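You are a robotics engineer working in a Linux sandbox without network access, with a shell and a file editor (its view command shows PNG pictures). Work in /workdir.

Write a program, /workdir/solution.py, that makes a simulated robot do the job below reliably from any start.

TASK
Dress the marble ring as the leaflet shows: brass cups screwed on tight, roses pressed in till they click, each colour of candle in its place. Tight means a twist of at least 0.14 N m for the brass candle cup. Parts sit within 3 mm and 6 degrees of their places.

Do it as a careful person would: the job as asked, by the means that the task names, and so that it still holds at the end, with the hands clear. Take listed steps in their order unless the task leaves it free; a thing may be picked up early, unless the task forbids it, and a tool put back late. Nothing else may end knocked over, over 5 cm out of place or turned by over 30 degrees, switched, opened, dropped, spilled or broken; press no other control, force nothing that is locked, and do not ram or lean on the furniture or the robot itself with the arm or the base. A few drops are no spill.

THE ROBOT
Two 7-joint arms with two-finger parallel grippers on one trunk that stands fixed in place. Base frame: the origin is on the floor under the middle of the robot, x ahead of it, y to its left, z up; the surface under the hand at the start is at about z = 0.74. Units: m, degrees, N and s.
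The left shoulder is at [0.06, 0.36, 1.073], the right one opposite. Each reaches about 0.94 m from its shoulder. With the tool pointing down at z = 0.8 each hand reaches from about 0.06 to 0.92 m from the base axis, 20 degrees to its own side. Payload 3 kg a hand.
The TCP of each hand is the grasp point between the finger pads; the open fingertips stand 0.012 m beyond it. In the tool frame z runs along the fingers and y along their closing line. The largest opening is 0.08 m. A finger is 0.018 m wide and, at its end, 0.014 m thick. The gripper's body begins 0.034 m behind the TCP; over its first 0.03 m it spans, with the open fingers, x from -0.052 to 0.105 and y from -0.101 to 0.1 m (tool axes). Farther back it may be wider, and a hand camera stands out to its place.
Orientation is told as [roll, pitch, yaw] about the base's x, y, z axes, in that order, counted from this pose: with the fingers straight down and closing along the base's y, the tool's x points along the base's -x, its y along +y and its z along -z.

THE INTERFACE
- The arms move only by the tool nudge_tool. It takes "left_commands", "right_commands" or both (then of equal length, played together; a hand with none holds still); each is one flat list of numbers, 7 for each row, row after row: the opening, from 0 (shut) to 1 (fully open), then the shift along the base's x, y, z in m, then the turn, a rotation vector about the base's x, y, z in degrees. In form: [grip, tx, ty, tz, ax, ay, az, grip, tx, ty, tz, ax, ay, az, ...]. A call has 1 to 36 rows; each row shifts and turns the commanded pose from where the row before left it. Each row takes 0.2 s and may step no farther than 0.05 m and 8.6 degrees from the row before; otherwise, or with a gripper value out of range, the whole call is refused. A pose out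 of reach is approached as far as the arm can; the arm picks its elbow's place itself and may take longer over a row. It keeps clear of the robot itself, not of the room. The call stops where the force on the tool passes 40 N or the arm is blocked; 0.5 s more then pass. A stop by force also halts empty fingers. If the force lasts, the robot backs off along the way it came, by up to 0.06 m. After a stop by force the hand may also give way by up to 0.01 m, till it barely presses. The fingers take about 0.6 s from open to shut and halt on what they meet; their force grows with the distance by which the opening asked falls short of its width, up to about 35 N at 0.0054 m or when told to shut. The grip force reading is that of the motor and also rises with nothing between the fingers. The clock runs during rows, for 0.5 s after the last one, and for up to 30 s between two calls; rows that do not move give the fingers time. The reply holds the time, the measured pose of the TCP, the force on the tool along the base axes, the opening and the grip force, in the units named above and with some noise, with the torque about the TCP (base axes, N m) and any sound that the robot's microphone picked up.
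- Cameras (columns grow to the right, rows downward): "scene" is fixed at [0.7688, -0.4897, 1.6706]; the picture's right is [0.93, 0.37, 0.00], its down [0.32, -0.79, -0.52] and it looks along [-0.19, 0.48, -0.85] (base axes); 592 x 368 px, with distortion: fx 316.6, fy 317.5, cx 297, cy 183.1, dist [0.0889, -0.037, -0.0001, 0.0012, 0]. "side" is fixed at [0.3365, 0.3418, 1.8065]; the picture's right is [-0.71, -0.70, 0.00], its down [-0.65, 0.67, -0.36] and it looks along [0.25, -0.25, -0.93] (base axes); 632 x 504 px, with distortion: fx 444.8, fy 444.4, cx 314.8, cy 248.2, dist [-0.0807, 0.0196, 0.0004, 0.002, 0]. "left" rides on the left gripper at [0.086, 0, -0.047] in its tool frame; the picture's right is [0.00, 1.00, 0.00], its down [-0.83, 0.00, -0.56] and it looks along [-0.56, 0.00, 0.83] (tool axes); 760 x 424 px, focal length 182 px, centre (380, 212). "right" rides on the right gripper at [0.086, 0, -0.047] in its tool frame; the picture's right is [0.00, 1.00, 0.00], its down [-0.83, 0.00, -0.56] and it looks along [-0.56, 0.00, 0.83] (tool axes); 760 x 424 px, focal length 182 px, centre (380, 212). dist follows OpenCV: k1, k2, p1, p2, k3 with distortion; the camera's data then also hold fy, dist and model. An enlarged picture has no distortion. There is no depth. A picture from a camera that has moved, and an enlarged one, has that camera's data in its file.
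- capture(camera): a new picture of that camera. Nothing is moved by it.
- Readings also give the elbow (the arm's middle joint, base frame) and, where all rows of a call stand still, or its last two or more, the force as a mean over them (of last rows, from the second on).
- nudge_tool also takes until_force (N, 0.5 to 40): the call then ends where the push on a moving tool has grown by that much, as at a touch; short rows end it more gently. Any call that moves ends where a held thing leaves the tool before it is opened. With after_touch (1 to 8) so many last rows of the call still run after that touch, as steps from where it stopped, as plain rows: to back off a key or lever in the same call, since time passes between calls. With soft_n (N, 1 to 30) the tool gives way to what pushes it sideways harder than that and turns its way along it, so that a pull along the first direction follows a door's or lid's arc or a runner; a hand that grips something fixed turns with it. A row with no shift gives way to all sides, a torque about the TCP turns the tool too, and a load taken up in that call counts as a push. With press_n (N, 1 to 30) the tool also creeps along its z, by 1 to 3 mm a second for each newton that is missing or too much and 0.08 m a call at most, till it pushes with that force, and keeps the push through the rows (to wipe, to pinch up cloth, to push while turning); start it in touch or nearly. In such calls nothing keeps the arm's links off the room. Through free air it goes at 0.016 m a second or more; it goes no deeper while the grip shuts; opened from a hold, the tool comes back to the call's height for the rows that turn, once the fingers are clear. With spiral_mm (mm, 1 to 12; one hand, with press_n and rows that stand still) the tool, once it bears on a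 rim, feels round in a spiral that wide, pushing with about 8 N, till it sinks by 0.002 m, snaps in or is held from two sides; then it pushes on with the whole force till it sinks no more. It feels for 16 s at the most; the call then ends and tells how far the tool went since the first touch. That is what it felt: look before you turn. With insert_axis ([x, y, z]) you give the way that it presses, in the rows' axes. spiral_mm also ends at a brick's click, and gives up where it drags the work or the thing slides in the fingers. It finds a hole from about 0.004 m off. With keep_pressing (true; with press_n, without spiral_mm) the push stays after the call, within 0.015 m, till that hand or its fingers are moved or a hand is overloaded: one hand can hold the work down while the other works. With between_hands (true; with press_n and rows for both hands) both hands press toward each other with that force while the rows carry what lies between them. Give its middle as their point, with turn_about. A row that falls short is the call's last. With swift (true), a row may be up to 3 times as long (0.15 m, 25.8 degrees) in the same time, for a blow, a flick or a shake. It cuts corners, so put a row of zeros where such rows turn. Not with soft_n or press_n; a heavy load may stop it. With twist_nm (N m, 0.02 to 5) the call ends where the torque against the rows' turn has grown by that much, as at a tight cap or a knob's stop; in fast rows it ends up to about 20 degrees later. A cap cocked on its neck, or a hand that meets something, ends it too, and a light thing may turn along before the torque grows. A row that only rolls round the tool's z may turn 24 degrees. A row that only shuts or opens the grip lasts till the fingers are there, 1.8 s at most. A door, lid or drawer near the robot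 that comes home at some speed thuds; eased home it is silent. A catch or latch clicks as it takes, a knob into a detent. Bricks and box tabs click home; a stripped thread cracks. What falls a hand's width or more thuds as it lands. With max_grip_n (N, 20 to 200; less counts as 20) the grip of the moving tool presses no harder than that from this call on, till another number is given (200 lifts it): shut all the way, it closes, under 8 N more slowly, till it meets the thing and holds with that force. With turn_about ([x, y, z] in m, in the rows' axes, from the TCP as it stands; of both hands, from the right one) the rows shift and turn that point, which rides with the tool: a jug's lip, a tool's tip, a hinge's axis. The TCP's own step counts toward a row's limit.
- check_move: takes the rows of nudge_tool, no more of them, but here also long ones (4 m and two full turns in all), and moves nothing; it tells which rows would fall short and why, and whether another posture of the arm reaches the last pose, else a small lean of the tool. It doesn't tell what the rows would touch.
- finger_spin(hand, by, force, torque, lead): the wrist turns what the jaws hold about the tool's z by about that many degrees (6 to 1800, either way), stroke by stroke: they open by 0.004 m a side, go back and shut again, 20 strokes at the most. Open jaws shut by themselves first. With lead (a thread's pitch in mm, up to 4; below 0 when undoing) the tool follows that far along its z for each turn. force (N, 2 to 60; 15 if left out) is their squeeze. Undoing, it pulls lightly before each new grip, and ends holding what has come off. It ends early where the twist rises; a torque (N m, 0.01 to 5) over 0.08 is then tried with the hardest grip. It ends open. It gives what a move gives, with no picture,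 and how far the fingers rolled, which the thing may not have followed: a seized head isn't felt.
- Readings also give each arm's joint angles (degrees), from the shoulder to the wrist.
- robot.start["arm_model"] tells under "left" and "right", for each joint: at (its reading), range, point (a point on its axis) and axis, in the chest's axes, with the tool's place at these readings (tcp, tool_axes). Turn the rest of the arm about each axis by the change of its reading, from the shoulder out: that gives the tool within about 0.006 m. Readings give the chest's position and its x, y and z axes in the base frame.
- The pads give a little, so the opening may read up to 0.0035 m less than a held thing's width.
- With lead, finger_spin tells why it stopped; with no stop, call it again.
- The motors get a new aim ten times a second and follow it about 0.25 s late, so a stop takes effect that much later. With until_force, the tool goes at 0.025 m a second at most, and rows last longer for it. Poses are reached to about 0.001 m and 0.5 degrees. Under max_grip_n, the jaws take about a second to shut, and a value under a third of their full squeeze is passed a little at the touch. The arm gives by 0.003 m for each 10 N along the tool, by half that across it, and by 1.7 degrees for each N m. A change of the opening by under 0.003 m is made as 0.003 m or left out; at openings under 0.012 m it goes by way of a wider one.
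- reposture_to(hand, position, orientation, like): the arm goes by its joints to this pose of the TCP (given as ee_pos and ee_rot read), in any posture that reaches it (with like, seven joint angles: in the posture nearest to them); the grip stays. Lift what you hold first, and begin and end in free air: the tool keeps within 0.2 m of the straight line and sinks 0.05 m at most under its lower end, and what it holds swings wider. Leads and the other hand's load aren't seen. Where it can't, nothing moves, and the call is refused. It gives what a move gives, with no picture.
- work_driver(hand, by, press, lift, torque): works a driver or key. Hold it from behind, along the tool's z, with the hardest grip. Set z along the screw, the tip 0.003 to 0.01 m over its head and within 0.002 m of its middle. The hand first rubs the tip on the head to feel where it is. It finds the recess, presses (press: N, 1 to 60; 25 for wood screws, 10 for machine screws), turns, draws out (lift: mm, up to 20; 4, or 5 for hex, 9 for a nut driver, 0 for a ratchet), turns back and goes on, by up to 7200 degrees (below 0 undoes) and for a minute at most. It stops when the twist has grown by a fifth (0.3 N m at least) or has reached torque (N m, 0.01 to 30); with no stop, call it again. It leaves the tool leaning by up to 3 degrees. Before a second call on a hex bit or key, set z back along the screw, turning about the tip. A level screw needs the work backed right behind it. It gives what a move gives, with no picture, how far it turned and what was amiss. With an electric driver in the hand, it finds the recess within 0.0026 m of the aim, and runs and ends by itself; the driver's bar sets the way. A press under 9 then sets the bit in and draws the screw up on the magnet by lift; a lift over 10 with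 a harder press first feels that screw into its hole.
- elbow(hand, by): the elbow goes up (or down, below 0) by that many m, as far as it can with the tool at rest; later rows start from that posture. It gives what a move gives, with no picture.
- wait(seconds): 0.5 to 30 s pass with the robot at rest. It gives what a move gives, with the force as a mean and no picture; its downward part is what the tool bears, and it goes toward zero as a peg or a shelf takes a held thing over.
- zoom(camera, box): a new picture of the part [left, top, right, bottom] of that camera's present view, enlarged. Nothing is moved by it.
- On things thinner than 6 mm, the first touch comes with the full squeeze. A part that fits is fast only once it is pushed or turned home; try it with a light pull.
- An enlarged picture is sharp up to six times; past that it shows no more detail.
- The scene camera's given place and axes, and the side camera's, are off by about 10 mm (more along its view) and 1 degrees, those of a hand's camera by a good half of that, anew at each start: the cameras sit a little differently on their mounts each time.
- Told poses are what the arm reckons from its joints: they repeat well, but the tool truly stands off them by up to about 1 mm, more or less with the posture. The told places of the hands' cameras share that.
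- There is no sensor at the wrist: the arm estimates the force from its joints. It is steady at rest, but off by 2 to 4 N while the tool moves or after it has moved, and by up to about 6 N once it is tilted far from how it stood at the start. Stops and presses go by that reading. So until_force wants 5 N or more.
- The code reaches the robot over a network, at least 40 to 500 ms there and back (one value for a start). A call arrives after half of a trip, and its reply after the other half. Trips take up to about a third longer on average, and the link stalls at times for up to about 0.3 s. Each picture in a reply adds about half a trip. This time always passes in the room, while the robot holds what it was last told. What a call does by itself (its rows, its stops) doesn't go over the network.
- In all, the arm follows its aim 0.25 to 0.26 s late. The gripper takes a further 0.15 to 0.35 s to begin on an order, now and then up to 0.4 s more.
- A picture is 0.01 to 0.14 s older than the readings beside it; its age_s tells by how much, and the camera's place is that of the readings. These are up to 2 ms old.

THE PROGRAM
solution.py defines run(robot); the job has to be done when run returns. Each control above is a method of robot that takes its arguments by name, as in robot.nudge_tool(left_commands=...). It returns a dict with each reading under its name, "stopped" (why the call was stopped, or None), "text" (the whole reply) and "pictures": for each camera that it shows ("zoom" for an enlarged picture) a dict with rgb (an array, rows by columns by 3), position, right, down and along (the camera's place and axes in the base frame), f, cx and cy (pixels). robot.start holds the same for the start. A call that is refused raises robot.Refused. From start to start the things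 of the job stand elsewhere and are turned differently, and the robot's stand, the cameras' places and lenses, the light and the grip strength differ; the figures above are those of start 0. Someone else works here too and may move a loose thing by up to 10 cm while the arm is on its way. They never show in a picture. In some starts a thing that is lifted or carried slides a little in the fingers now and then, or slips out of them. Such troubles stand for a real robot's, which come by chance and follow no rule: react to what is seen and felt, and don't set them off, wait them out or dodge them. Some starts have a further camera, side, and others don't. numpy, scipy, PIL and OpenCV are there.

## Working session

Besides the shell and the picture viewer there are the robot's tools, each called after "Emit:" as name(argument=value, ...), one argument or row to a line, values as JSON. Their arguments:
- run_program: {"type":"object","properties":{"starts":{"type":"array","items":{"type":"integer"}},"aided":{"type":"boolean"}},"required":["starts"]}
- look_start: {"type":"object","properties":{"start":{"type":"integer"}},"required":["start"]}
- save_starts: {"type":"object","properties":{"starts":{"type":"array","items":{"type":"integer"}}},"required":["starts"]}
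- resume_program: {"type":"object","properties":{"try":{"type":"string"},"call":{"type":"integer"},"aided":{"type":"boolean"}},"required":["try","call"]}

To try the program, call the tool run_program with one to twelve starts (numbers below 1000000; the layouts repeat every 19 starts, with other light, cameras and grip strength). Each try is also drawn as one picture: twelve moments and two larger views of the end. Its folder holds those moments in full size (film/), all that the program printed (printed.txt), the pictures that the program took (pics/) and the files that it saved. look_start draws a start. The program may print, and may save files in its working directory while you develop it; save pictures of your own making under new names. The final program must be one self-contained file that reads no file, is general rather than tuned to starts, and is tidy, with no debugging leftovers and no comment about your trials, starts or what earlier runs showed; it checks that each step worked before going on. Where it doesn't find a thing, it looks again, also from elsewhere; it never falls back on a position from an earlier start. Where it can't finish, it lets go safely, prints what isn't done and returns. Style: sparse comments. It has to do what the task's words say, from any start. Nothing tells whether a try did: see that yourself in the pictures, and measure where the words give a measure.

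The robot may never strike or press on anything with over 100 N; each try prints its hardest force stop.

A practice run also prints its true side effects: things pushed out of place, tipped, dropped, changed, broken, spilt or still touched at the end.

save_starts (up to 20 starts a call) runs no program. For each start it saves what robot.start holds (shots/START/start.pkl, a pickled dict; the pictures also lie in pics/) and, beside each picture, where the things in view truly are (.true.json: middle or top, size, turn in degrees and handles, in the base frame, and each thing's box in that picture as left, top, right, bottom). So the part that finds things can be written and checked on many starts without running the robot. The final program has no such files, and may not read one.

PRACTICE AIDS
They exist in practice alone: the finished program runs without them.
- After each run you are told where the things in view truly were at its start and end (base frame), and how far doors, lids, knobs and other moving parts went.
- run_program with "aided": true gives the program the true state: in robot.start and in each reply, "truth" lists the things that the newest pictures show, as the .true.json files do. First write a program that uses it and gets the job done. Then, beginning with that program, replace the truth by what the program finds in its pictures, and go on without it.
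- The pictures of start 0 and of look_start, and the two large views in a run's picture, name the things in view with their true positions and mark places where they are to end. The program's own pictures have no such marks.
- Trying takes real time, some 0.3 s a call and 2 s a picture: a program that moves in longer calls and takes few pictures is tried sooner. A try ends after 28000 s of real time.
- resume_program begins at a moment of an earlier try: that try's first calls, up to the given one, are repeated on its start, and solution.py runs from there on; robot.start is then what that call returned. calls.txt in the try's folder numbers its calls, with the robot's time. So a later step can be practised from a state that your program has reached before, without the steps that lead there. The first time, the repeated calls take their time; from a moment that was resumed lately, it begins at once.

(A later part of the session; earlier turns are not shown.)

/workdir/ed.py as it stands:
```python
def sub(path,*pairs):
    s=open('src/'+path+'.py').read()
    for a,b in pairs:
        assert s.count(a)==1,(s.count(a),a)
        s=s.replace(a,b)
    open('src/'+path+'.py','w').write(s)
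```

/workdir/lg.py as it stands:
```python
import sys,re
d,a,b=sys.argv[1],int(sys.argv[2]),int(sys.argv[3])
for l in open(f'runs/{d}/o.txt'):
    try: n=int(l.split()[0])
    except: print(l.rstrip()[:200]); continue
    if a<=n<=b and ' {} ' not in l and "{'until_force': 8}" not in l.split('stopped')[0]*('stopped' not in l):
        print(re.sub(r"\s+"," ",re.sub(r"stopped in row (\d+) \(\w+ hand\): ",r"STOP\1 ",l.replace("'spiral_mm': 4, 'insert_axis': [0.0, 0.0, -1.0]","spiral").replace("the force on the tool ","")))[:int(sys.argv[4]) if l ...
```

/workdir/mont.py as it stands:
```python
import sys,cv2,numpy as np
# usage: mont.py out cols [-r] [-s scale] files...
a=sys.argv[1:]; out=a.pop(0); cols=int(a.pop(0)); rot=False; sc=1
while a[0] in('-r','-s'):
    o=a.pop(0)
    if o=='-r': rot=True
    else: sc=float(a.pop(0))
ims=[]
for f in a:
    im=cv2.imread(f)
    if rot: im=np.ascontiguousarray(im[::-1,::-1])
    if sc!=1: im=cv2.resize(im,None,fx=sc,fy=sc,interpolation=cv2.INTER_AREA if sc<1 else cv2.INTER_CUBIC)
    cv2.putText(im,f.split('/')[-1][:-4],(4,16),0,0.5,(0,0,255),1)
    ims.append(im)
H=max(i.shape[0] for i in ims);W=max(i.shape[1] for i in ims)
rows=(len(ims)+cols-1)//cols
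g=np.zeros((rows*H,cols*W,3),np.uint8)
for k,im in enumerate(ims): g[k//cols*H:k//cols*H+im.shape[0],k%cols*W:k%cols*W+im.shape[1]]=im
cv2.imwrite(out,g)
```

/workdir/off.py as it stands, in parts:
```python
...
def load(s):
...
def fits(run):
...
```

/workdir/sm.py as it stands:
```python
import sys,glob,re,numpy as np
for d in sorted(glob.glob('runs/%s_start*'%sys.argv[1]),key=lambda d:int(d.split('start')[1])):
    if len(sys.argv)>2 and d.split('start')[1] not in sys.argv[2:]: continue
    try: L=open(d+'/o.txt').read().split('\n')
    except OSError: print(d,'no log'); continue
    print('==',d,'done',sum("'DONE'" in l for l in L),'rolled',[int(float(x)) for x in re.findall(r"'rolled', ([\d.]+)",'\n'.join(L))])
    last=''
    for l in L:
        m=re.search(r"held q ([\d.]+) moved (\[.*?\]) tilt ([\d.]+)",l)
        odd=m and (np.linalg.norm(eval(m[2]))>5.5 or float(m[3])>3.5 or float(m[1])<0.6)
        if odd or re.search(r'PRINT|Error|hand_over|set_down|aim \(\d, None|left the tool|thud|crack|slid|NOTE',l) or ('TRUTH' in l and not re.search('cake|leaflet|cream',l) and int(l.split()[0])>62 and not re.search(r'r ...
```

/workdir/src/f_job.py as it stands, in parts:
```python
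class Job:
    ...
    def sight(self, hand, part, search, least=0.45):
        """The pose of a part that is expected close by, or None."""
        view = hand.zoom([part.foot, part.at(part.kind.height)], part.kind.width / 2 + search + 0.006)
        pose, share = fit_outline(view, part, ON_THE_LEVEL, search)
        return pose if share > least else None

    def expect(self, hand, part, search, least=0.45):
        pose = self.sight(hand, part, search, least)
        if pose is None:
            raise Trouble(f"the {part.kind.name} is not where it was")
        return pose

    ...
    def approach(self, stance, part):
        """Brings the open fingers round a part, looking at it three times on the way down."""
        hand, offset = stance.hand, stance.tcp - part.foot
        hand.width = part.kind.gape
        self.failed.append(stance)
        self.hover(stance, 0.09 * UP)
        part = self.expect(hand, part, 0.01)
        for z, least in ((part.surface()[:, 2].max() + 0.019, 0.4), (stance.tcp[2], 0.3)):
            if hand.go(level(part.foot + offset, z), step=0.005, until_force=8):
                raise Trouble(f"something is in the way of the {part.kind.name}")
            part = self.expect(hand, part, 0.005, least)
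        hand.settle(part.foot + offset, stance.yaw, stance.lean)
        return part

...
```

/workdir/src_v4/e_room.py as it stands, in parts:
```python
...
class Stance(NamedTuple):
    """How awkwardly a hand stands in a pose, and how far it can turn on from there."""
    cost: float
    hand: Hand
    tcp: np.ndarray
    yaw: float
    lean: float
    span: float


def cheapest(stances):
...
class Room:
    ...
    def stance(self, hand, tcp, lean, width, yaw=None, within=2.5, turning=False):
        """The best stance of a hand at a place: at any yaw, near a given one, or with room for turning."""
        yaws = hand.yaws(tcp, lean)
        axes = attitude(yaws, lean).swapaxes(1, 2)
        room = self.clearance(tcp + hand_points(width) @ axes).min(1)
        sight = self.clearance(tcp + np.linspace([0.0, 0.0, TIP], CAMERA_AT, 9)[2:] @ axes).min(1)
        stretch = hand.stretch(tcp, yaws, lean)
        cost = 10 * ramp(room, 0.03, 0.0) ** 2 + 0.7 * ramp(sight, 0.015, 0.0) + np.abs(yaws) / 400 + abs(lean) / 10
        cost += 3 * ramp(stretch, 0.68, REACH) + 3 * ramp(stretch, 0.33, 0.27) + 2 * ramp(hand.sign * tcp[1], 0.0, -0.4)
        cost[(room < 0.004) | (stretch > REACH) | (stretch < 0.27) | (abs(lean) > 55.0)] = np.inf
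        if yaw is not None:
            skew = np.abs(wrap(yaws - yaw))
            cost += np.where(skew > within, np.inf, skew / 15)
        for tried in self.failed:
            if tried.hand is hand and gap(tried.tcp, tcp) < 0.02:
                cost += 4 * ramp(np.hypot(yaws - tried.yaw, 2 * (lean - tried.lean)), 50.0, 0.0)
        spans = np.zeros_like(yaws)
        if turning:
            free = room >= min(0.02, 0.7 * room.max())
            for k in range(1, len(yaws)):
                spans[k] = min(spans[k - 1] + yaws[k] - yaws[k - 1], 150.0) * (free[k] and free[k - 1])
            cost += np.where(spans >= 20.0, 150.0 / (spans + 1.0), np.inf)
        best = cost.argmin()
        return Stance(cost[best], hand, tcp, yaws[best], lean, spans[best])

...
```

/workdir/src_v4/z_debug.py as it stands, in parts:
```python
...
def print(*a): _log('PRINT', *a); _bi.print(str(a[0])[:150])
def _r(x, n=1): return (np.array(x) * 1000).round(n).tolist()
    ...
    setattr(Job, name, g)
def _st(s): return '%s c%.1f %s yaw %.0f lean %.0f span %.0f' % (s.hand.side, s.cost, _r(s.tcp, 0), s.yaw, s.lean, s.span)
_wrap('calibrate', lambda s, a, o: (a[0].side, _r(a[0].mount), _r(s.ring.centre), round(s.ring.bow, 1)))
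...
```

Emit:
run_program(
  starts=[206,208,211,213],
  aided=true,
)

```text
start 206: the program ran to its end; ended at 1819 s after 853 calls; force stops 0; side effects: none; picture: runs/035_start206/film.png
truly, at the start (base frame, m): red dinner candle middle [0.805, -0.318, 0.776], turned 110.0 degrees; yellow dinner candle middle [0.703, -0.169, 0.796], turned -96.0 degrees; green dinner candle middle [0.685, -0.336, 0.806], turned -96.0 degrees; purple dinner candle middle [0.697, -0.225, 0.816], turned -96.0 degrees; brass candle cup middle [0.577, 0.353, 0.755], turned -108.0 degrees; brass candle cup middle [0.662, 0.326, 0.755], turned 139.0 degrees; brass candle cup middle [0.801, -0.177, 0.755], turned -176.0 degrees; brass candle cup middle [0.573, -0.156, 0.755], turned -13.0 degrees; pink wax rose middle [0.585, 0.136, 0.757], turned 8.0 degrees; pink wax rose middle [0.775, 0.421, 0.757], turned 70.0 degrees; pink wax rose middle [0.597, 0.252, 0.757], turned -49.0 degrees; pink wax rose middle [0.525, 0.131, 0.757], turned -33.0 degrees; candle block middle [0.694, -0.253, 0.757], turned -96.0 degrees; marble ring middle [0.684, -0.01, 0.756], turned -90.0 degrees; rose rack middle [0.73, 0.25, 0.75], turned -90.0 degrees; yellow wax cake wedge middle [0.625, -0.515, 0.763], turned 110.0 degrees
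truly, at the end (base frame, m): red dinner candle middle [0.631, 0.042, 0.813], turned 147.0 degrees; yellow dinner candle middle [0.741, 0.041, 0.823], turned -127.0 degrees; green dinner candle middle [0.741, -0.068, 0.833], turned -125.0 degrees; purple dinner candle middle [0.632, -0.069, 0.843], turned -136.0 degrees; brass candle cup middle [0.632, 0.042, 0.779], turned -104.0 degrees; brass candle cup middle [0.742, 0.042, 0.779], turned 140.0 degrees; brass candle cup middle [0.631, -0.068, 0.779], turned -137.0 degrees; brass candle cup middle [0.742, -0.069, 0.779], turned 0.0 degrees; pink wax rose middle [0.686, -0.091, 0.769], turned 162.0 degrees; pink wax rose middle [0.609, -0.013, 0.769], turned -29.0 degrees; pink wax rose middle [0.687, 0.065, 0.769], turned -54.0 degrees; pink wax rose middle [0.765, -0.014, 0.769], turned -106.0 degrees; pink wax cake wedge middle [0.62, -0.615, 0.763], turned 80.0 degrees; yellow wax cake wedge middle [0.625, -0.515, 0.763], turned 110.0 degrees; teal cake stand middle [0.67, -0.77, 0.758], turned -90.0 degrees; cream centre candle middle [0.725, -0.51, 0.785], turned -90.0 degrees
Setback: the rose is not where it was.
The ring is dressed.

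start 208: the program ran to its end; ended at 1267 s after 687 calls; force stops 0; side effects: none; picture: runs/035_start208/film.png
truly, at the start (base frame, m): red dinner candle middle [0.766, -0.37, 0.776], turned 89.0 degrees; yellow dinner candle middle [0.668, -0.227, 0.796], turned -98.0 degrees; green dinner candle middle [0.645, -0.394, 0.806], turned -98.0 degrees; purple dinner candle middle [0.66, -0.283, 0.816], turned -98.0 degrees; brass candle cup middle [0.81, 0.228, 0.755], turned 180.0 degrees; brass candle cup middle [0.548, 0.198, 0.755], turned 19.0 degrees; brass candle cup middle [0.55, -0.287, 0.755], turned -71.0 degrees; brass candle cup middle [0.435, -0.185, 0.755], turned -133.0 degrees; pink wax rose middle [0.698, 0.102, 0.757], turned -40.0 degrees; pink wax rose middle [0.513, 0.366, 0.757], turned -28.0 degrees; pink wax rose middle [0.536, 0.128, 0.757], turned 125.0 degrees; pink wax rose middle [0.761, 0.276, 0.757], turned -95.0 degrees; rose rack middle [0.63, 0.2, 0.75], turned -90.0 degrees; candle block middle [0.656, -0.31, 0.757], turned -98.0 degrees; yellow wax cake wedge middle [0.525, -0.565, 0.763], turned 110.0 degrees; marble ring middle [0.584, -0.06, 0.756], turned -90.0 degrees
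truly, at the end (base frame, m): red dinner candle middle [0.528, -0.001, 0.813], turned 72.0 degrees; yellow dinner candle middle [0.638, 0.0, 0.823], turned -112.0 degrees; green dinner candle middle [0.639, -0.109, 0.833], turned -126.0 degrees; purple dinner candle middle [0.529, -0.111, 0.843], turned -142.0 degrees; brass candle cup middle [0.527, -0.001, 0.779], turned -86.0 degrees; brass candle cup middle [0.637, 0.001, 0.779], turned -16.0 degrees; brass candle cup middle [0.639, -0.11, 0.779], turned -95.0 degrees; brass candle cup middle [0.529, -0.111, 0.779], turned -126.0 degrees; pink wax rose middle [0.582, 0.023, 0.769], turned -52.0 degrees; pink wax rose middle [0.584, -0.133, 0.769], turned -22.0 degrees; pink wax rose middle [0.505, -0.057, 0.769], turned 43.0 degrees; pink wax rose middle [0.661, -0.054, 0.769], turned -164.0 degrees; yellow wax cake wedge middle [0.525, -0.565, 0.763], turned 110.0 degrees; pink wax cake wedge middle [0.52, -0.665, 0.763], turned 80.0 degrees; cream centre candle middle [0.625, -0.56, 0.785], turned -90.0 degrees; brown wax cake wedge middle [0.625, -0.66, 0.763], turned 60.0 degrees
Setback: the cup is not where it was.
The ring is dressed.

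start 211: the program ran to its end; ended at 1485 s after 768 calls; force stops 0; side effects: none; picture: runs/035_start211/film.png
truly, at the start (base frame, m): red dinner candle middle [0.543, 0.004, 0.776], turned 92.0 degrees; yellow dinner candle middle [0.628, -0.125, 0.796], turned -73.0 degrees; green dinner candle middle [0.677, -0.286, 0.806], turned -73.0 degrees; purple dinner candle middle [0.645, -0.179, 0.816], turned -73.0 degrees; brass candle cup middle [0.846, 0.269, 0.755], turned 118.0 degrees; brass candle cup middle [0.804, 0.199, 0.755], turned -25.0 degrees; brass candle cup middle [0.464, -0.134, 0.755], turned -108.0 degrees; brass candle cup middle [0.641, -0.397, 0.755], turned 79.0 degrees; pink wax rose middle [0.542, 0.279, 0.757], turned 121.0 degrees; pink wax rose middle [0.67, 0.291, 0.757], turned 165.0 degrees; pink wax rose middle [0.59, 0.391, 0.757], turned -172.0 degrees; pink wax rose middle [0.621, 0.187, 0.757], turned 56.0 degrees; candle block middle [0.653, -0.206, 0.757], turned -73.0 degrees; rose rack middle [0.73, 0.3, 0.75], turned -90.0 degrees; marble ring middle [0.684, 0.04, 0.756], turned -90.0 degrees; cream centre candle middle [0.725, -0.46, 0.785], turned -90.0 degrees
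truly, at the end (base frame, m): red dinner candle middle [0.627, 0.094, 0.813], turned 99.0 degrees; yellow dinner candle middle [0.738, 0.098, 0.823], turned -144.0 degrees; green dinner candle middle [0.741, -0.013, 0.833], turned -58.0 degrees; purple dinner candle middle [0.631, -0.016, 0.843], turned -35.0 degrees; brass candle cup middle [0.627, 0.094, 0.779], turned 132.0 degrees; brass candle cup middle [0.737, 0.097, 0.779], turned -30.0 degrees; brass candle cup middle [0.741, -0.013, 0.779], turned -101.0 degrees; brass candle cup middle [0.63, -0.017, 0.779], turned 23.0 degrees; pink wax rose middle [0.606, 0.038, 0.769], turned 59.0 degrees; pink wax rose middle [0.686, -0.038, 0.769], turned -175.0 degrees; pink wax rose middle [0.682, 0.118, 0.769], turned -177.0 degrees; pink wax rose middle [0.762, 0.043, 0.769], turned 8.0 degrees; pink wax cake wedge middle [0.62, -0.565, 0.763], turned 80.0 degrees; yellow wax cake wedge middle [0.625, -0.465, 0.763], turned 110.0 degrees; teal cake stand middle [0.67, -0.72, 0.758], turned -90.0 degrees; brown wax cake wedge middle [0.725, -0.56, 0.763], turned 60.0 degrees
Setback: the rose is not where it was.
The ring is dressed.

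start 213: the program ran to its end; ended at 1374 s after 653 calls; force stops 0; side effects: none; picture: runs/035_start213/film.png
truly, at the start (base frame, m): red dinner candle middle [0.502, -0.199, 0.776], turned -143.0 degrees; yellow dinner candle middle [0.678, -0.175, 0.796], turned -103.0 degrees; green dinner candle middle [0.641, -0.339, 0.806], turned -103.0 degrees; purple dinner candle middle [0.666, -0.23, 0.816], turned -103.0 degrees; brass candle cup middle [0.701, 0.172, 0.755], turned -149.0 degrees; brass candle cup middle [0.514, 0.138, 0.755], turned -129.0 degrees; brass candle cup middle [0.465, -0.283, 0.755], turned 132.0 degrees; brass candle cup middle [0.791, -0.325, 0.755], turned -107.0 degrees; pink wax rose middle [0.562, 0.214, 0.757], turned -122.0 degrees; pink wax rose middle [0.38, 0.023, 0.757], turned 85.0 degrees; pink wax rose middle [0.448, 0.15, 0.757], turned 117.0 degrees; pink wax rose middle [0.74, 0.315, 0.757], turned 130.0 degrees; candle block middle [0.66, -0.257, 0.757], turned -103.0 degrees; cream centre candle middle [0.625, -0.51, 0.785], turned -90.0 degrees; yellow wax cake wedge middle [0.525, -0.515, 0.763], turned 110.0 degrees; leaflet middle [0.859, -0.056, 0.873], turned -92.0 degrees
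truly, at the end (base frame, m): red dinner candle middle [0.529, 0.041, 0.813], turned 162.0 degrees; yellow dinner candle middle [0.639, 0.044, 0.823], turned -49.0 degrees; green dinner candle middle [0.641, -0.067, 0.833], turned -123.0 degrees; purple dinner candle middle [0.531, -0.069, 0.843], turned -138.0 degrees; brass candle cup middle [0.639, 0.043, 0.779], turned -133.0 degrees; brass candle cup middle [0.529, 0.041, 0.779], turned -110.0 degrees; brass candle cup middle [0.531, -0.069, 0.779], turned 117.0 degrees; brass candle cup middle [0.641, -0.067, 0.779], turned -126.0 degrees; pink wax rose middle [0.663, -0.012, 0.769], turned 142.0 degrees; pink wax rose middle [0.586, -0.091, 0.769], turned 92.0 degrees; pink wax rose middle [0.583, 0.065, 0.769], turned 111.0 degrees; pink wax rose middle [0.507, -0.015, 0.769], turned 44.0 degrees; pink wax cake wedge middle [0.52, -0.615, 0.763], turned 80.0 degrees; yellow wax cake wedge middle [0.525, -0.515, 0.763], turned 110.0 degrees; cream centre candle middle [0.625, -0.51, 0.785], turned -90.0 degrees; brown wax cake wedge middle [0.625, -0.61, 0.763], turned 60.0 degrees
The ring is dressed.
```

```bash
cd /workdir && python sm.py 035 | grep -v "is dressed" | cut -c1-200 | head -60
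```

```text
== runs/035_start206 done 12 rolled [1080, 1080, 1080, 1094]
605 1363 TRUTH pink wax rose [0.458, 0.142, 0.755] 90 -99.0
606 1363 PRINT Setback: the rose is not where it was.
645 1443 NOTE any rose q 0.97 guess [453.0, 142.0, 763.0] tilt 0 fit tilt 89 to 171 ('err', [-0.1, -0.1, -1.1], 90)
699 1560 set_down ([440.0, -0.0, 754.0], 50)
709 1574 NOTE any rose q 0.93 guess [440.0, -0.0, 754.0] tilt 50 fit tilt 50 to -3 ('err', [2.1, -3.9, -3.4], 51)
== runs/035_start208 done 12 rolled [1108, 1097, 1080, 1080]
328  668 PRINT Setback: the cup is not where it was.
368  741 NOTE any cup q 0.94 guess [809.0, 229.0, 755.0] tilt 0 fit tilt 0 to 0 ('err', [-0.1, 0.5, -1.1], 0)
386  769 fit cup held q 0.81 moved [-0.4, -0.0, 0.2] tilt 4.0 ('err', [0.1, 0.1, -0.9], 0)
== runs/035_start211 done 12 rolled [1080, 1080, 1080, 1097]
235  498 NOTE check left hand would fall short: row 3, 4 (row 3: the arm is stretched; short by 0.005 m and 0.0 degrees; another posture of the arm reaches the last pose)
451  966 TRUTH pink wax rose [0.59, 0.23, 0.757] 180 -31.0
452  966 PRINT Setback: the rose is not where it was.
492 1044 NOTE any rose q 0.96 guess [590.0, 230.0, 763.0] tilt 0 fit tilt 180 to -180 ('err', [-0.1, 0.3, -2.3], 180)
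581 1196 set_down ([423.0, -70.0, 755.0], 105)
592 1213 NOTE any rose q 0.96 guess [423.0, -70.0, 755.0] tilt 105 fit tilt 88 to 130 ('err', [-1.0, 0.1, -0.3], 90)
610 1245 set_down ([429.0, -77.0, 755.0], 50)
619 1255 NOTE any rose q 1.00 guess [429.0, -77.0, 755.0] tilt 50 fit tilt 51 to 152 ('err', [-1.3, -0.4, 0.1], 51)
667 1334 fit red candle held q 0.93 moved [0.4, 0.6, -14.8] tilt 0.2 ('err', [-0.7, -0.4, -0.3], 1)
== runs/035_start213 done 12 rolled [1080, 1080, 1080, 1096]
489 1094 fit rose held q 0.97 moved [-0.1, -0.8, -5.9] tilt 0.5 ('err', [0.2, -0.5, -0.5], 1)
```

```bash
cd /workdir && python lg.py 035_start208 320 329 200; python - <<'EOF'
import pickle,glob,numpy as np
F=pickle.load(open('runs/035_start208/fits.pkl','rb'))
for f in F:
    if 323<=f['n']<=328: print(f['n'],f['kind'],f['share'],f['guess'][0].round(4),f['fit'][0].round(4),f['truth'] and f['truth']['centre'], f['picture'].keys())
EOF
ls runs/035_start208/pics | grep png | tr '\n' ' ' | cut -c1-1500 | tail -c 900
```

```text
323 662 hover left c5.2 [809.0, 228.0, 760.0] yaw -50 lean -15 span 0 
324 662 fit cup q 0.99 moved [0.7, -0.1, 0.0] tilt 0.0 ('err', [-0.4, 0.1, -0.2], 0) 
326 666 fit cup q 0.81 moved [0.2, 0.0, 0.0] tilt 0.0 ('err', [-0.2, 0.2, -0.2], 0) 
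328 668 fit cup q 0.00 moved [0.0, 0.0, 0.0] tilt 0.0 ('err', [-0.2, 0.2, -0.2], 0) 
328 668 pick TROUBLE the cup is not where it was 
328 668 PRINT Setback: the cup is not where it was. 
324 cup 0.9888888888888889 [0.8089 0.2282 0.7398] [0.8096 0.2281 0.7398] [0.81, 0.228, 0.755] dict_keys(['position', 'right', 'down', 'along', 'f', 'cx', 'cy', 'age_s'])
326 cup 0.8111111111111111 [0.8096 0.2281 0.7398] [0.8098 0.2282 0.7398] [0.81, 0.228, 0.755] dict_keys(['position', 'right', 'down', 'along', 'f', 'cx', 'cy', 'age_s'])
328 cup 0.0 [0.8098 0.2282 0.7398] [0.8098 0.2282 0.7398] [0.81, 0.228, 0.755] dict_keys(['position', 'right', 'down', 'along', 'f', 'cx', 'cy', 'age_s'])
m.png 151_zoom.png 158_zoom.png 164_zoom.png 168_zoom.png 174_right.png 175_zoom.png 178_zoom.png 180_zoom.png 182_zoom.png 191_zoom.png 192_zoom.png 203_zoom.png 206_zoom.png 208_zoom.png 211_zoom.png 214_zoom.png 221_zoom.png 227_zoom.png 232_zoom.png 237_zoom.png 241_zoom.png 246_zoom.png 251_zoom.png 255_zoom.png 260_zoom.png 264_zoom.png 270_left.png 271_zoom.png 277_zoom.png 279_zoom.png 281_zoom.png 290_zoom.png 291_zoom.png 302_zoom.png 304_zoom.png 306_zoom.png 308_zoom.png 315_zoom.png 321_zoom.png 328_zoom.png 333_zoom.png 339_zoom.png 344_zoom.png 350_zoom.png 354_zoom.png 363_left.png 364_zoom.png 369_zoom.png 371_zoom.png 373_zoom.png 377_right.png 378_zoom.png 381_left.png 383_left.png 385_left.png 387_left.png 389_left.png 391_left.png 395_right.png 397_right.png 399_right.png 401_right.png 403_right.png 405_right.png 408_zoom.png 409_left.png 411_zoom.png 412_left.png 4
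```

```bash
cd /workdir && python - <<'EOF'
import pickle,glob,json,numpy as np,cv2
F=pickle.load(open('runs/035_start208/fits.pkl','rb'))
J={p:json.load(open(p)) for p in glob.glob('runs/035_start208/pics/*.json') if 'true' not in p}
out=[]
for f in F:
    if 323<=f['n']<=328:
        for p,j in J.items():
            if 'position' in j and np.allclose(j['position'],f['picture']['position'],atol=2e-4) and abs(j.get('f',0)-f['picture']['f'])<1: print(f['n'],p,f['white']); out.append(p.replace('.json','.png'))
open('/tmp/l.txt','w').write(' '.join(out))
EOF
python mont.py v/a.png 3 $(cat /tmp/l.txt)
```

```text
324 runs/035_start208/pics/369_zoom.json [1.0154432  1.         0.97354627]
326 runs/035_start208/pics/371_zoom.json [1.0154432  1.         0.97354627]
328 runs/035_start208/pics/373_zoom.json [1.0154432  1.         0.97354627]
```

View /workdir/v/a.png

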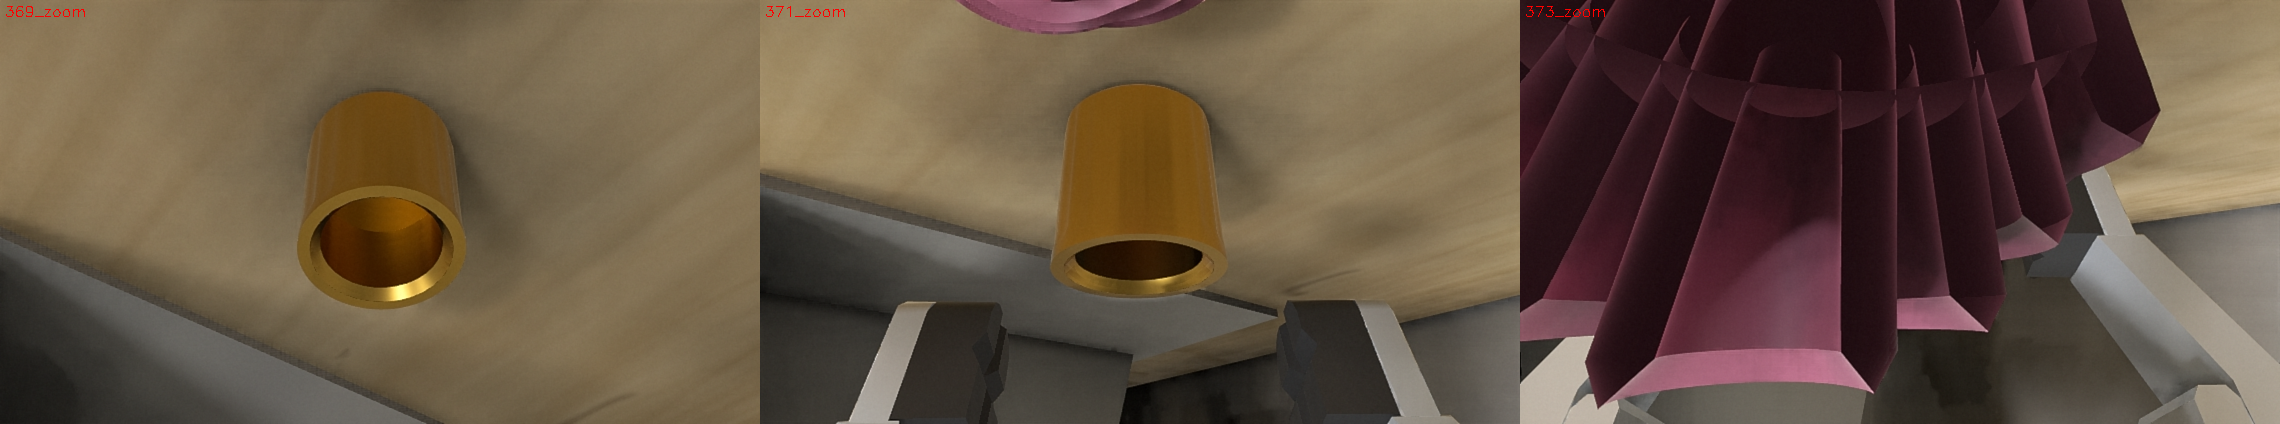

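```bash
cd /workdir && cp -r src src_v5 && cat > /tmp/e.py <<'EOF'
exec(open('ed.py').read())
sub('e_room',('''    """How awkwardly a hand stands in a pose, and how far it can turn on from there."""
''','''    """How awkwardly a hand stands in a pose, how far it can turn on, and whether something blocks its camera."""
'''),('''    span: float
''','''    span: float
    blind: bool
'''),('''yaws[best], lean, spans[best])''','''yaws[best], lean, spans[best], sight[best] < 0.004)'''))
sub('f_job',('''            part = self.expect(hand, part, 0.005, least)
''','''            part = (self.sight if stance.blind else self.expect)(hand, part, 0.005, least) or part
'''))
sub('z_debug',("'%s c%.1f %s yaw %.0f lean %.0f span %.0f' % (s.hand.side, s.cost, _r(s.tcp, 0), s.yaw, s.lean, s.span)","'%s c%.1f %s yaw %.0f lean %.0f span %.0f %s' % (s.hand.side, s.cost, _r(s.tcp, 0), s.yaw, s.lean, s.span, 'BLIND' * int(s.blind))"))
EOF
python /tmp/e.py; cat src/y_drop.py; sh mk.sh y_drop.py z_debug.py
```

```text
class _D(dict):
    pass
_DROPS = _D()
_runA = run
def run(robot):
    g = np.random.default_rng(int(abs(robot.start['left_ee_pos'][0] * 1e4 + robot.start['right_ee_pos'][1] * 1e6)) + 2)
    for key in ('cup', 'rose', 'candle'):
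        _DROPS[key, int(g.integers(1, 5))] = (float(g.choice([0.0, 0.0, 0.1, 0.3, 0.6, 1.0])), float(g.uniform(-10, 25)))
    _DROPS['wick'] = int(g.integers(1, 8))
    _runA(robot)
_pickA = Job.pick
def _pick(self, stance, part):
    if part.kind in CANDLES and part.tilt < 1:
        _DROPS['wick'] -= 1
        if _DROPS['wick'] == 0:
            hand = stance.hand; seen = self.approach(stance, part); self.loose = [o for o in self.loose if o is not part]; self.failed.pop()
            hand.load = seen.into_frame(hand.tcp, hand.axes)
            hand.go(hand.tcp + 0.031 * UP); hand.grip(0.0); hand.go(hand.tcp + 0.01 * UP)
            _log('NOTE forced wick', hand.opening); raise Trouble('forced wick')
    return _pickA(self, stance, part)
Job.pick = _pick
1618 solution.py
```

Emit:
run_program(
  starts=[132,134,137,140,143,146],
  aided=true,
)

```text
start 132: the program ran to its end; ended at 2916 s after 1342 calls; force stops 0; side effects: none; picture: runs/036_start132/film.png
truly, at the start (base frame, m): red dinner candle middle [0.766, -0.37, 0.776], turned 89.0 degrees; yellow dinner candle middle [0.668, -0.227, 0.796], turned -98.0 degrees; green dinner candle middle [0.645, -0.394, 0.806], turned -98.0 degrees; purple dinner candle middle [0.66, -0.283, 0.816], turned -98.0 degrees; brass candle cup middle [0.81, 0.228, 0.755], turned 180.0 degrees; brass candle cup middle [0.548, 0.198, 0.755], turned 19.0 degrees; brass candle cup middle [0.55, -0.287, 0.755], turned -71.0 degrees; brass candle cup middle [0.435, -0.185, 0.755], turned -133.0 degrees; pink wax rose middle [0.698, 0.102, 0.757], turned -40.0 degrees; pink wax rose middle [0.513, 0.366, 0.757], turned -28.0 degrees; pink wax rose middle [0.536, 0.128, 0.757], turned 125.0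 degrees; pink wax rose middle [0.761, 0.276, 0.757], turned -95.0 degrees; rose rack middle [0.63, 0.2, 0.75], turned -90.0 degrees; marble ring middle [0.584, -0.06, 0.756], turned -90.0 degrees; candle block middle [0.656, -0.31, 0.757], turned -98.0 degrees; yellow wax cake wedge middle [0.525, -0.565, 0.763], turned 110.0 degrees
truly, at the end (base frame, m): red dinner candle middle [0.766, -0.37, 0.776], turned 89.0 degrees; yellow dinner candle middle [0.668, -0.227, 0.796], turned -98.0 degrees; green dinner candle middle [0.645, -0.394, 0.806], turned -98.0 degrees; purple dinner candle middle [0.66, -0.283, 0.816], turned -98.0 degrees; brass candle cup middle [0.528, -0.011, 0.779], turned -166.0 degrees; brass candle cup middle [0.639, -0.12, 0.779], turned 68.0 degrees; brass candle cup middle [0.529, -0.121, 0.779], turned -65.0 degrees; brass candle cup middle [0.638, -0.009, 0.779], turned -128.0 degrees; pink wax rose middle [0.585, -0.143, 0.769], turned -22.0 degrees; pink wax rose middle [0.583, 0.013, 0.769], turned -31.0 degrees; pink wax rose middle [0.596, -0.078, 0.758], turned -104.0 degrees; pink wax rose middle [0.506, -0.066, 0.769], turned -157.0 degrees; yellow wax cake wedge middle [0.525, -0.565, 0.763], turned 110.0 degrees; pink wax cake wedge middle [0.52, -0.665, 0.763], turned 80.0 degrees; cream centre candle middle [0.625, -0.56, 0.785], turned -90.0 degrees; brown wax cake wedge middle [0.625, -0.66, 0.763], turned 60.0 degrees
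Setback: forced drop.
Setback: the cup is not where it was.
Setback: forced drop.
Setback: something is in the way of the rose.
Setback: something is in the way of the rose.
Setback: something is in the way of the rose.
Setback: something is in the way of the rose.
Setback: something is in the way of the rose.
Setback: something is in the way of the rose.
Setback: something is in the way of the rose.
Setback: something is in the way of the rose.
Setback: something is in the way of the rose.
Setback: something is in the way of the rose.
Setback: something is in the way of the rose.
Setback: something is in the way of the rose.
Setback: something is in the way of the rose.
Setback: something is in the way of the rose.
Not done: 1 x rose.
Not done: 1 x purple candle.
Not done: 1 x green candle.
Not done: 1 x yellow candle.
Not done: 1 x red candle.

start 134: the program ran to its end; ended at 2931 s after 1398 calls; force stops 0; side effects: none; picture: runs/036_start134/film.png
truly, at the start (base frame, m): red dinner candle middle [0.657, -0.206, 0.776], turned 136.0 degrees; yellow dinner candle middle [0.535, -0.163, 0.796], turned -94.0 degrees; green dinner candle middle [0.525, -0.331, 0.806], turned -94.0 degrees; purple dinner candle middle [0.532, -0.219, 0.816], turned -94.0 degrees; brass candle cup middle [0.395, 0.076, 0.755], turned 84.0 degrees; brass candle cup middle [0.433, 0.263, 0.755], turned -47.0 degrees; brass candle cup middle [0.424, 0.016, 0.755], turned 57.0 degrees; brass candle cup middle [0.759, -0.308, 0.755], turned -169.0 degrees; pink wax rose middle [0.526, 0.37, 0.757], turned 156.0 degrees; pink wax rose middle [0.736, 0.311, 0.757], turned 87.0 degrees; pink wax rose middle [0.425, 0.189, 0.757], turned 107.0 degrees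; pink wax rose middle [0.655, 0.462, 0.757], turned 3.0 degrees; candle block middle [0.53, -0.247, 0.757], turned -94.0 degrees; rose rack middle [0.63, 0.3, 0.75], turned -90.0 degrees; yellow wax cake wedge middle [0.525, -0.465, 0.763], turned 110.0 degrees; marble ring middle [0.584, 0.04, 0.756], turned -90.0 degrees
truly, at the end (base frame, m): red dinner candle middle [0.657, -0.206, 0.776], turned 136.0 degrees; yellow dinner candle middle [0.535, -0.163, 0.796], turned -94.0 degrees; green dinner candle middle [0.525, -0.331, 0.806], turned -94.0 degrees; purple dinner candle middle [0.532, -0.219, 0.816], turned -94.0 degrees; brass candle cup middle [0.529, 0.09, 0.779], turned 120.0 degrees; brass candle cup middle [0.559, 0.042, 0.755], turned -102.0 degrees; brass candle cup middle [0.53, -0.02, 0.779], turned 61.0 degrees; brass candle cup middle [0.64, -0.02, 0.779], turned 152.0 degrees; pink wax rose middle [0.526, 0.37, 0.757], turned 156.0 degrees; pink wax rose middle [0.736, 0.311, 0.757], turned 87.0 degrees; pink wax rose middle [0.425, 0.189, 0.757], turned 107.0 degrees; pink wax rose middle [0.655, 0.462, 0.757], turned 3.0 degrees; pink wax cake wedge middle [0.52, -0.565, 0.763], turned 80.0 degrees; yellow wax cake wedge middle [0.525, -0.465, 0.763], turned 110.0 degrees; teal cake stand middle [0.57, -0.72, 0.758], turned -90.0 degrees; brown wax cake wedge middle [0.625, -0.56, 0.763], turned 60.0 degrees
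Setback: forced drop.
Setback: something is in the way of the cup.
Setback: something is in the way of the cup.
Setback: something is in the way of the cup.
Setback: something is in the way of the cup.
Setback: something is in the way of the cup.
Setback: something is in the way of the cup.
Setback: something is in the way of the cup.
Setback: something is in the way of the cup.
Setback: something is in the way of the cup.
Setback: something is in the way of the cup.
Setback: something is in the way of the cup.
Setback: something is in the way of the cup.
Setback: something is in the way of the cup.
Setback: something is in the way of the cup.
Setback: something is in the way of the cup.
Setback: something is in the way of the cup.
Not done: 1 x cup.
Not done: 4 x rose.
Not done: 1 x purple candle.
Not done: 1 x green candle.
Not done: 1 x yellow candle.
Not done: 1 x red candle.

start 137: the program ran to its end; ended at 2317 s after 1347 calls; force stops 0; side effects: none; picture: runs/036_start137/film.png
truly, at the start (base frame, m): red dinner candle middle [0.502, -0.199, 0.776], turned -143.0 degrees; yellow dinner candle middle [0.678, -0.175, 0.796], turned -103.0 degrees; green dinner candle middle [0.642, -0.339, 0.806], turned -103.0 degrees; purple dinner candle middle [0.666, -0.23, 0.816], turned -103.0 degrees; brass candle cup middle [0.701, 0.172, 0.755], turned -149.0 degrees; brass candle cup middle [0.514, 0.138, 0.755], turned -129.0 degrees; brass candle cup middle [0.465, -0.283, 0.755], turned 132.0 degrees; brass candle cup middle [0.791, -0.325, 0.755], turned -107.0 degrees; pink wax rose middle [0.562, 0.214, 0.757], turned -122.0 degrees; pink wax rose middle [0.38, 0.023, 0.757], turned 85.0 degrees; pink wax rose middle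 [0.447, 0.15, 0.757], turned 117.0 degrees; pink wax rose middle [0.74, 0.315, 0.757], turned 130.0 degrees; yellow wax cake wedge middle [0.525, -0.515, 0.763], turned 110.0 degrees; marble ring middle [0.584, -0.01, 0.756], turned -90.0 degrees; cream centre candle middle [0.625, -0.51, 0.785], turned -90.0 degrees; pink wax cake wedge middle [0.52, -0.615, 0.763], turned 80.0 degrees
truly, at the end (base frame, m): red dinner candle middle [0.528, 0.04, 0.813], turned -132.0 degrees; yellow dinner candle middle [0.638, 0.033, 0.823], turned -61.0 degrees; green dinner candle middle [0.631, -0.078, 0.833], turned -124.0 degrees; purple dinner candle middle [0.522, -0.071, 0.843], turned 54.0 degrees; brass candle cup middle [0.528, 0.039, 0.779], turned -102.0 degrees; brass candle cup middle [0.638, 0.033, 0.779], turned -113.0 degrees; brass candle cup middle [0.521, -0.071, 0.779], turned 114.0 degrees; brass candle cup middle [0.631, -0.078, 0.779], turned 173.0 degrees; pink wax rose middle [0.575, -0.097, 0.769], turned 40.0 degrees; pink wax rose middle [0.502, -0.015, 0.769], turned 49.0 degrees; pink wax rose middle [0.584, 0.059, 0.769], turned 105.0 degrees; pink wax rose middle [0.657, -0.024, 0.769], turned 31.0 degrees; pink wax cake wedge middle [0.52, -0.615, 0.763], turned 80.0 degrees; yellow wax cake wedge middle [0.525, -0.515, 0.763], turned 110.0 degrees; cream centre candle middle [0.625, -0.51, 0.785], turned -90.0 degrees; brown wax cake wedge middle [0.625, -0.61, 0.763], turned 60.0 degrees
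Setback: forced drop.
Setback: the rose is not where it was.
Setback: forced drop.
Setback: the left arm cannot get there.
Setback: the rose does not go into its seat.
Setback: forced drop.
Setback: the left hand was stopped on its way: stopped in row 5 (left hand): the held thing left the tool; the commanded pose is now the measured one.
The ring is dressed.

start 140: the program ran to its end; ended at 1753 s after 952 calls; force stops 0; side effects: none; picture: runs/036_start140/film.png
truly, at the start (base frame, m): red dinner candle middle [0.685, -0.302, 0.776], turned -44.0 degrees; yellow dinner candle middle [0.563, -0.222, 0.796], turned -72.0 degrees; green dinner candle middle [0.616, -0.381, 0.806], turned -72.0 degrees; purple dinner candle middle [0.581, -0.275, 0.816], turned -72.0 degrees; brass candle cup middle [0.721, 0.225, 0.755], turned -177.0 degrees; brass candle cup middle [0.734, 0.391, 0.755], turned 141.0 degrees; brass candle cup middle [0.431, -0.295, 0.755], turned 24.0 degrees; brass candle cup middle [0.739, -0.426, 0.755], turned 163.0 degrees; pink wax rose middle [0.349, 0.168, 0.757], turned 20.0 degrees; pink wax rose middle [0.656, 0.348, 0.757], turned 162.0 degrees; pink wax rose middle [0.338, 0.084, 0.757], turned 27.0 degrees; pink wax rose middle [0.688, -0.217, 0.757], turned -78.0 degrees; rose rack middle [0.63, 0.2, 0.75], turned -90.0 degrees; marble ring middle [0.584, -0.06, 0.756], turned -90.0 degrees; pink wax cake wedge middle [0.52, -0.665, 0.763], turned 80.0 degrees; yellow wax cake wedge middle [0.525, -0.565, 0.763], turned 110.0 degrees
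truly, at the end (base frame, m): red dinner candle middle [0.529, -0.006, 0.813], turned -8.0 degrees; yellow dinner candle middle [0.639, -0.005, 0.823], turned -51.0 degrees; green dinner candle middle [0.639, -0.116, 0.833], turned -109.0 degrees; purple dinner candle middle [0.529, -0.116, 0.843], turned -39.0 degrees; brass candle cup middle [0.528, -0.006, 0.779], turned -153.0 degrees; brass candle cup middle [0.639, -0.005, 0.779], turned 144.0 degrees; brass candle cup middle [0.64, -0.116, 0.779], turned 139.0 degrees; brass candle cup middle [0.529, -0.117, 0.779], turned 44.0 degrees; pink wax rose middle [0.583, 0.017, 0.769], turned 14.0 degrees; pink wax rose middle [0.506, -0.062, 0.769], turned 19.0 degrees; pink wax rose middle [0.585, -0.139, 0.769], turned 77.0 degrees; pink wax rose middle [0.662, -0.06, 0.769], turned 75.0 degrees; yellow wax cake wedge middle [0.525, -0.565, 0.763], turned 110.0 degrees; pink wax cake wedge middle [0.52, -0.665, 0.763], turned 80.0 degrees; cream centre candle middle [0.625, -0.56, 0.785], turned -90.0 degrees; brown wax cake wedge middle [0.625, -0.66, 0.763], turned 60.0 degrees
Setback: forced drop.
Setback: forced drop.
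Setback: forced wick.
Setback: forced drop.
The ring is dressed.

start 143: the program ran to its end; ended at 2985 s after 1603 calls; force stops 0; side effects: none; picture: runs/036_start143/film.png
truly, at the start (base frame, m): red dinner candle middle [0.491, -0.435, 0.776], turned 18.0 degrees; yellow dinner candle middle [0.619, -0.338, 0.796], turned -93.0 degrees; green dinner candle middle [0.61, -0.506, 0.806], turned -93.0 degrees; purple dinner candle middle [0.616, -0.394, 0.816], turned -93.0 degrees; brass candle cup middle [0.529, 0.234, 0.755], turned 14.0 degrees; brass candle cup middle [0.446, 0.309, 0.755], turned 74.0 degrees; brass candle cup middle [0.434, -0.003, 0.755], turned 140.0 degrees; brass candle cup middle [0.446, -0.348, 0.755], turned -75.0 degrees; pink wax rose middle [0.535, 0.091, 0.757], turned 152.0 degrees; pink wax rose middle [0.765, 0.164, 0.757], turned 89.0 degrees; pink wax rose middle [0.699, 0.091, 0.757], turned -127.0 degrees; pink wax rose middle [0.476, 0.166, 0.757], turned 13.0 degrees; rose rack middle [0.63, 0.15, 0.75], turned -90.0 degrees; candle block middle [0.614, -0.422, 0.757], turned -93.0 degrees; yellow wax cake wedge middle [0.525, -0.615, 0.763], turned 110.0 degrees; marble ring middle [0.584, -0.11, 0.756], turned -90.0 degrees
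truly, at the end (base frame, m): red dinner candle middle [0.412, 0.0, 0.776], turned 17.0 degrees; yellow dinner candle middle [0.582, -0.11, 0.75], turned -142.0 degrees; green dinner candle middle [0.477, 0.235, 0.796], turned -124.0 degrees; purple dinner candle middle [0.477, 0.095, 0.806], turned -147.0 degrees; brass candle cup middle [0.528, -0.059, 0.779], turned -46.0 degrees; brass candle cup middle [0.638, -0.057, 0.779], turned 77.0 degrees; brass candle cup middle [0.531, -0.169, 0.779], turned 148.0 degrees; brass candle cup middle [0.641, -0.167, 0.779], turned -60.0 degrees; pink wax rose middle [0.586, -0.191, 0.769], turned 162.0 degrees; pink wax rose middle [0.583, -0.035, 0.769], turned -53.0 degrees; pink wax rose middle [0.662, -0.111, 0.769], turned -86.0 degrees; pink wax rose middle [0.506, -0.115, 0.769], turned -68.0 degrees; yellow wax cake wedge middle [0.525, -0.615, 0.763], turned 110.0 degrees; pink wax cake wedge middle [0.52, -0.715, 0.763], turned 80.0 degrees; cream centre candle middle [0.625, -0.61, 0.785], turned -90.0 degrees; brown wax cake wedge middle [0.625, -0.71, 0.763], turned 60.0 degrees
Setback: forced drop.
Setback: forced drop.
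Setback: forced wick.
Setback: forced drop.
Not done: 1 x purple candle.
Not done: 1 x green candle.
Not done: 1 x yellow candle.
Not done: 1 x red candle.

start 146: the program ran to its end; ended at 1735 s after 940 calls; force stops 0; side effects: none; picture: runs/036_start146/film.png
truly, at the start (base frame, m): red dinner candle middle [0.53, -0.399, 0.776], turned 35.0 degrees; yellow dinner candle middle [0.657, -0.246, 0.796], turned -92.0 degrees; green dinner candle middle [0.652, -0.414, 0.806], turned -92.0 degrees; purple dinner candle middle [0.655, -0.302, 0.816], turned -92.0 degrees; brass candle cup middle [0.503, 0.137, 0.755], turned 5.0 degrees; brass candle cup middle [0.386, 0.084, 0.755], turned -134.0 degrees; brass candle cup middle [0.736, -0.213, 0.755], turned 153.0 degrees; brass candle cup middle [0.459, -0.3, 0.755], turned 93.0 degrees; pink wax rose middle [0.662, 0.356, 0.757], turned 20.0 degrees; pink wax rose middle [0.437, -0.006, 0.757], turned -52.0 degrees; pink wax rose middle [0.561, 0.116, 0.757], turned 47.0 degrees; pink wax rose middle [0.623, 0.089, 0.757], turned -167.0 degrees; candle block middle [0.654, -0.33, 0.757], turned -92.0 degrees; yellow wax cake wedge middle [0.575, -0.565, 0.763], turned 110.0 degrees; cream centre candle middle [0.675, -0.56, 0.785], turned -90.0 degrees; leaflet middle [0.881, 0.052, 0.873], turned -91.0 degrees
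truly, at the end (base frame, m): red dinner candle middle [0.577, -0.007, 0.813], turned 35.0 degrees; yellow dinner candle middle [0.687, -0.005, 0.823], turned -72.0 degrees; green dinner candle middle [0.689, -0.116, 0.833], turned -87.0 degrees; purple dinner candle middle [0.579, -0.118, 0.843], turned -137.0 degrees; brass candle cup middle [0.577, -0.007, 0.779], turned 157.0 degrees; brass candle cup middle [0.687, -0.006, 0.779], turned -129.0 degrees; brass candle cup middle [0.689, -0.116, 0.779], turned -11.0 degrees; brass candle cup middle [0.578, -0.118, 0.779], turned 99.0 degrees; pink wax rose middle [0.555, -0.063, 0.769], turned -56.0 degrees; pink wax rose middle [0.634, -0.14, 0.769], turned 108.0 degrees; pink wax rose middle [0.632, 0.016, 0.769], turned -108.0 degrees; pink wax rose middle [0.711, -0.061, 0.769], turned 108.0 degrees; yellow wax cake wedge middle [0.575, -0.565, 0.763], turned 110.0 degrees; pink wax cake wedge middle [0.57, -0.665, 0.763], turned 80.0 degrees; cream centre candle middle [0.675, -0.56, 0.785], turned -90.0 degrees; brown wax cake wedge middle [0.675, -0.66, 0.763], turned 60.0 degrees
Setback: forced drop.
Setback: forced drop.
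Setback: forced drop.
The ring is dressed.
```

```bash
cd /workdir && cp final_v1.py solution.py; N=$(grep "in the way" runs/036_start134/o.txt | head -1 | awk '{print $1}'); python lg.py 036_start134 $((N-14)) $((N)) 210;  grep -E "hover|until_force': 8.*stopped" runs/036_start134/o.txt | awk -v n=$N '$1>n' | head -8 | cut -c1-170; echo; N=$(grep "in the way" runs/036_start132/o.txt | head -1 | awk '{print $1}'); python lg.py 036_start132 $((N-14)) $((N)) 210;  grep -E "hover|until_force': 8.*stopped" runs/036_start132/o.txt | awk -v n=$N '$1>n' | head -8 | cut -c1-170
```

```text
632 1368 NOTE any cup q 0.91 guess [574.0, 38.0, 754.0] tilt 0 fit tilt 0 to 0 ('err', [-0.6, 0.2, -0.1], 0) 
632 1368 drag ('NOTE', 'cup') 
632 1368 plan None 
632 1368 plan None 
632 1368 plan None 
632 1368 plan ('left c14.9 [558.0, 42.0, 767.0] yaw -18 lean 40 span 0 ', 'cup', 5, 'slack 3') 
636 1378 hover left c14.9 [558.0, 42.0, 767.0] yaw -18 lean 40 span 0 
637 1378 fit cup q 0.94 moved [-0.4, -0.1, 0.0] tilt 0.0 ('err', [-1.0, 0.1, -0.1], 0) 
639 1381 fit cup q 0.98 moved [-0.3, 0.2, 0.0] tilt 0.0 ('err', [-1.3, 0.3, -0.1], 0) 
640 1384 nudge l {'until_force': 8} [558.7, 41.8, 776.0] [-0.1, 40.2, -17.4] F [0.6, -1.5, 2.2] o 0.0468 STOP5 changed by as much 
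640 1384 pick TROUBLE something is in the way of the cup 
640 1384 PRINT Setback: something is in the way of the cup. 
683 1462 hover left c11.0 [558.0, 42.0, 766.0] yaw -13 lean 0 span 0 
687 1468    nudge l {'until_force': 8} [558.5, 42.3, 776.5] [0.3, 0.0, -12.3] F [0.5, -0.3, 1.2] o 0.0468  stopped in row 5 (left hand): the force on the tool changed by 
731 1564 hover right c11.0 [559.0, 42.0, 766.0] yaw -16 lean 0 span 0 
735 1570    nudge r {'until_force': 8} [560.0, 41.6, 776.6] [0.0, 0.3, -16.1] F [-1.6, 0.3, 1.1] o 0.047  stopped in row 5 (right hand): the force on the tool changed by 
779 1666 hover left c10.6 [559.0, 43.0, 766.0] yaw -197 lean 0 span 0 
783 1672    nudge l {'until_force': 8} [558.0, 42.2, 776.2] [0.1, 0.0, 162.8] F [0.5, -0.2, 2.3] o 0.0468  stopped in row 5 (left hand): the force on the tool changed by 
828 1775 hover right c10.9 [558.0, 42.0, 767.0] yaw 164 lean 0 span 0 
832 1781    nudge r {'until_force': 8} [559.9, 42.1, 776.6] [0.0, 0.0, 164.2] F [-1.4, -0.2, 1.9] o 0.047  stopped in row 5 (right hand): the force on the tool changed by

681 1520 hover right c0.1 [585.0, -144.0, 798.0] yaw -53 lean 0 span 0 
682 1520 fit rose q 0.92 moved [-0.1, -0.5, 0.0] tilt 0.0 ('err', [-0.3, -0.5, -1.2], 0) 
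684 1526 nudge r {'press_n': 10} [585.2, -144.0, 799.1] [0.2, -0.1, -52.9] F [-3.1, 0.3, 9.7] o 0.0 
685 1529 nudge r {'press_n': 20} [585.4, -143.4, 798.1] [0.2, -0.1, -52.9] F [-6.3, -1.4, 20.4] o 0.0 ['heard: snap'] 
686 1530 press ('DONE', 2) 
686 1530 plan None 
686 1530 plan None 
686 1530 plan None 
686 1530 plan None 
686 1530 plan ('right c12.6 [595.0, -78.0, 761.0] yaw 93 lean 0 span 0 ', 'rose', None, 'slack 4') 
691 1543 hover right c12.6 [595.0, -78.0, 761.0] yaw 93 lean 0 span 0 
692 1543 fit rose q 0.91 moved [0.6, -1.1, 0.0] tilt 140.9 ('err', [-0.4, -1.1, -1.4], 140) 
694 1547 fit rose q 0.80 moved [-0.0, -0.7, 0.0] tilt 140.9 ('err', [-0.5, -1.8, -1.4], 140) 
695 1550 nudge r {'until_force': 8} [595.5, -79.4, 776.2] [0.0, 0.4, 93.0] F [0.5, -0.1, -1.6] o 0.0466 STOP5 changed by as muc 
695 1550 pick TROUBLE something is in the way of the rose 
695 1550 PRINT Setback: something is in the way of the rose. 
739 1648 hover left c13.0 [595.0, -78.0, 761.0] yaw -89 lean 0 span 0 
743 1654    nudge l {'until_force': 8} [595.4, -77.8, 776.4] [0.4, -0.2, -89.0] F [-0.9, 1.1, 2.6] o 0.0475  stopped in row 5 (left hand): the force on the tool changed b
785 1747 hover right c16.8 [595.0, -78.0, 761.0] yaw 93 lean 0 span 0 
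789 1754    nudge r {'until_force': 8} [595.4, -79.1, 776.0] [-0.2, 0.1, 92.8] F [-1.0, 1.7, -2.3] o 0.0466  stopped in row 5 (right hand): the force on the tool changed 
833 1850 hover left c17.1 [595.0, -78.0, 761.0] yaw -89 lean 0 span 0 
837 1856    nudge l {'until_force': 8} [595.2, -78.1, 776.6] [-0.2, 0.1, -89.1] F [0.1, -1.0, 2.8] o 0.0475  stopped in row 5 (left hand): the force on the tool changed b
879 1948 hover right c16.9 [595.0, -78.0, 761.0] yaw 98 lean 15 span 0 
883 1954    nudge r {'until_force': 8} [595.5, -78.0, 775.1] [0.0, 15.1, 98.1] F [-1.7, 1.2, 0.2] o 0.0465  stopped in row 6 (right hand): the force on the tool changed b
```

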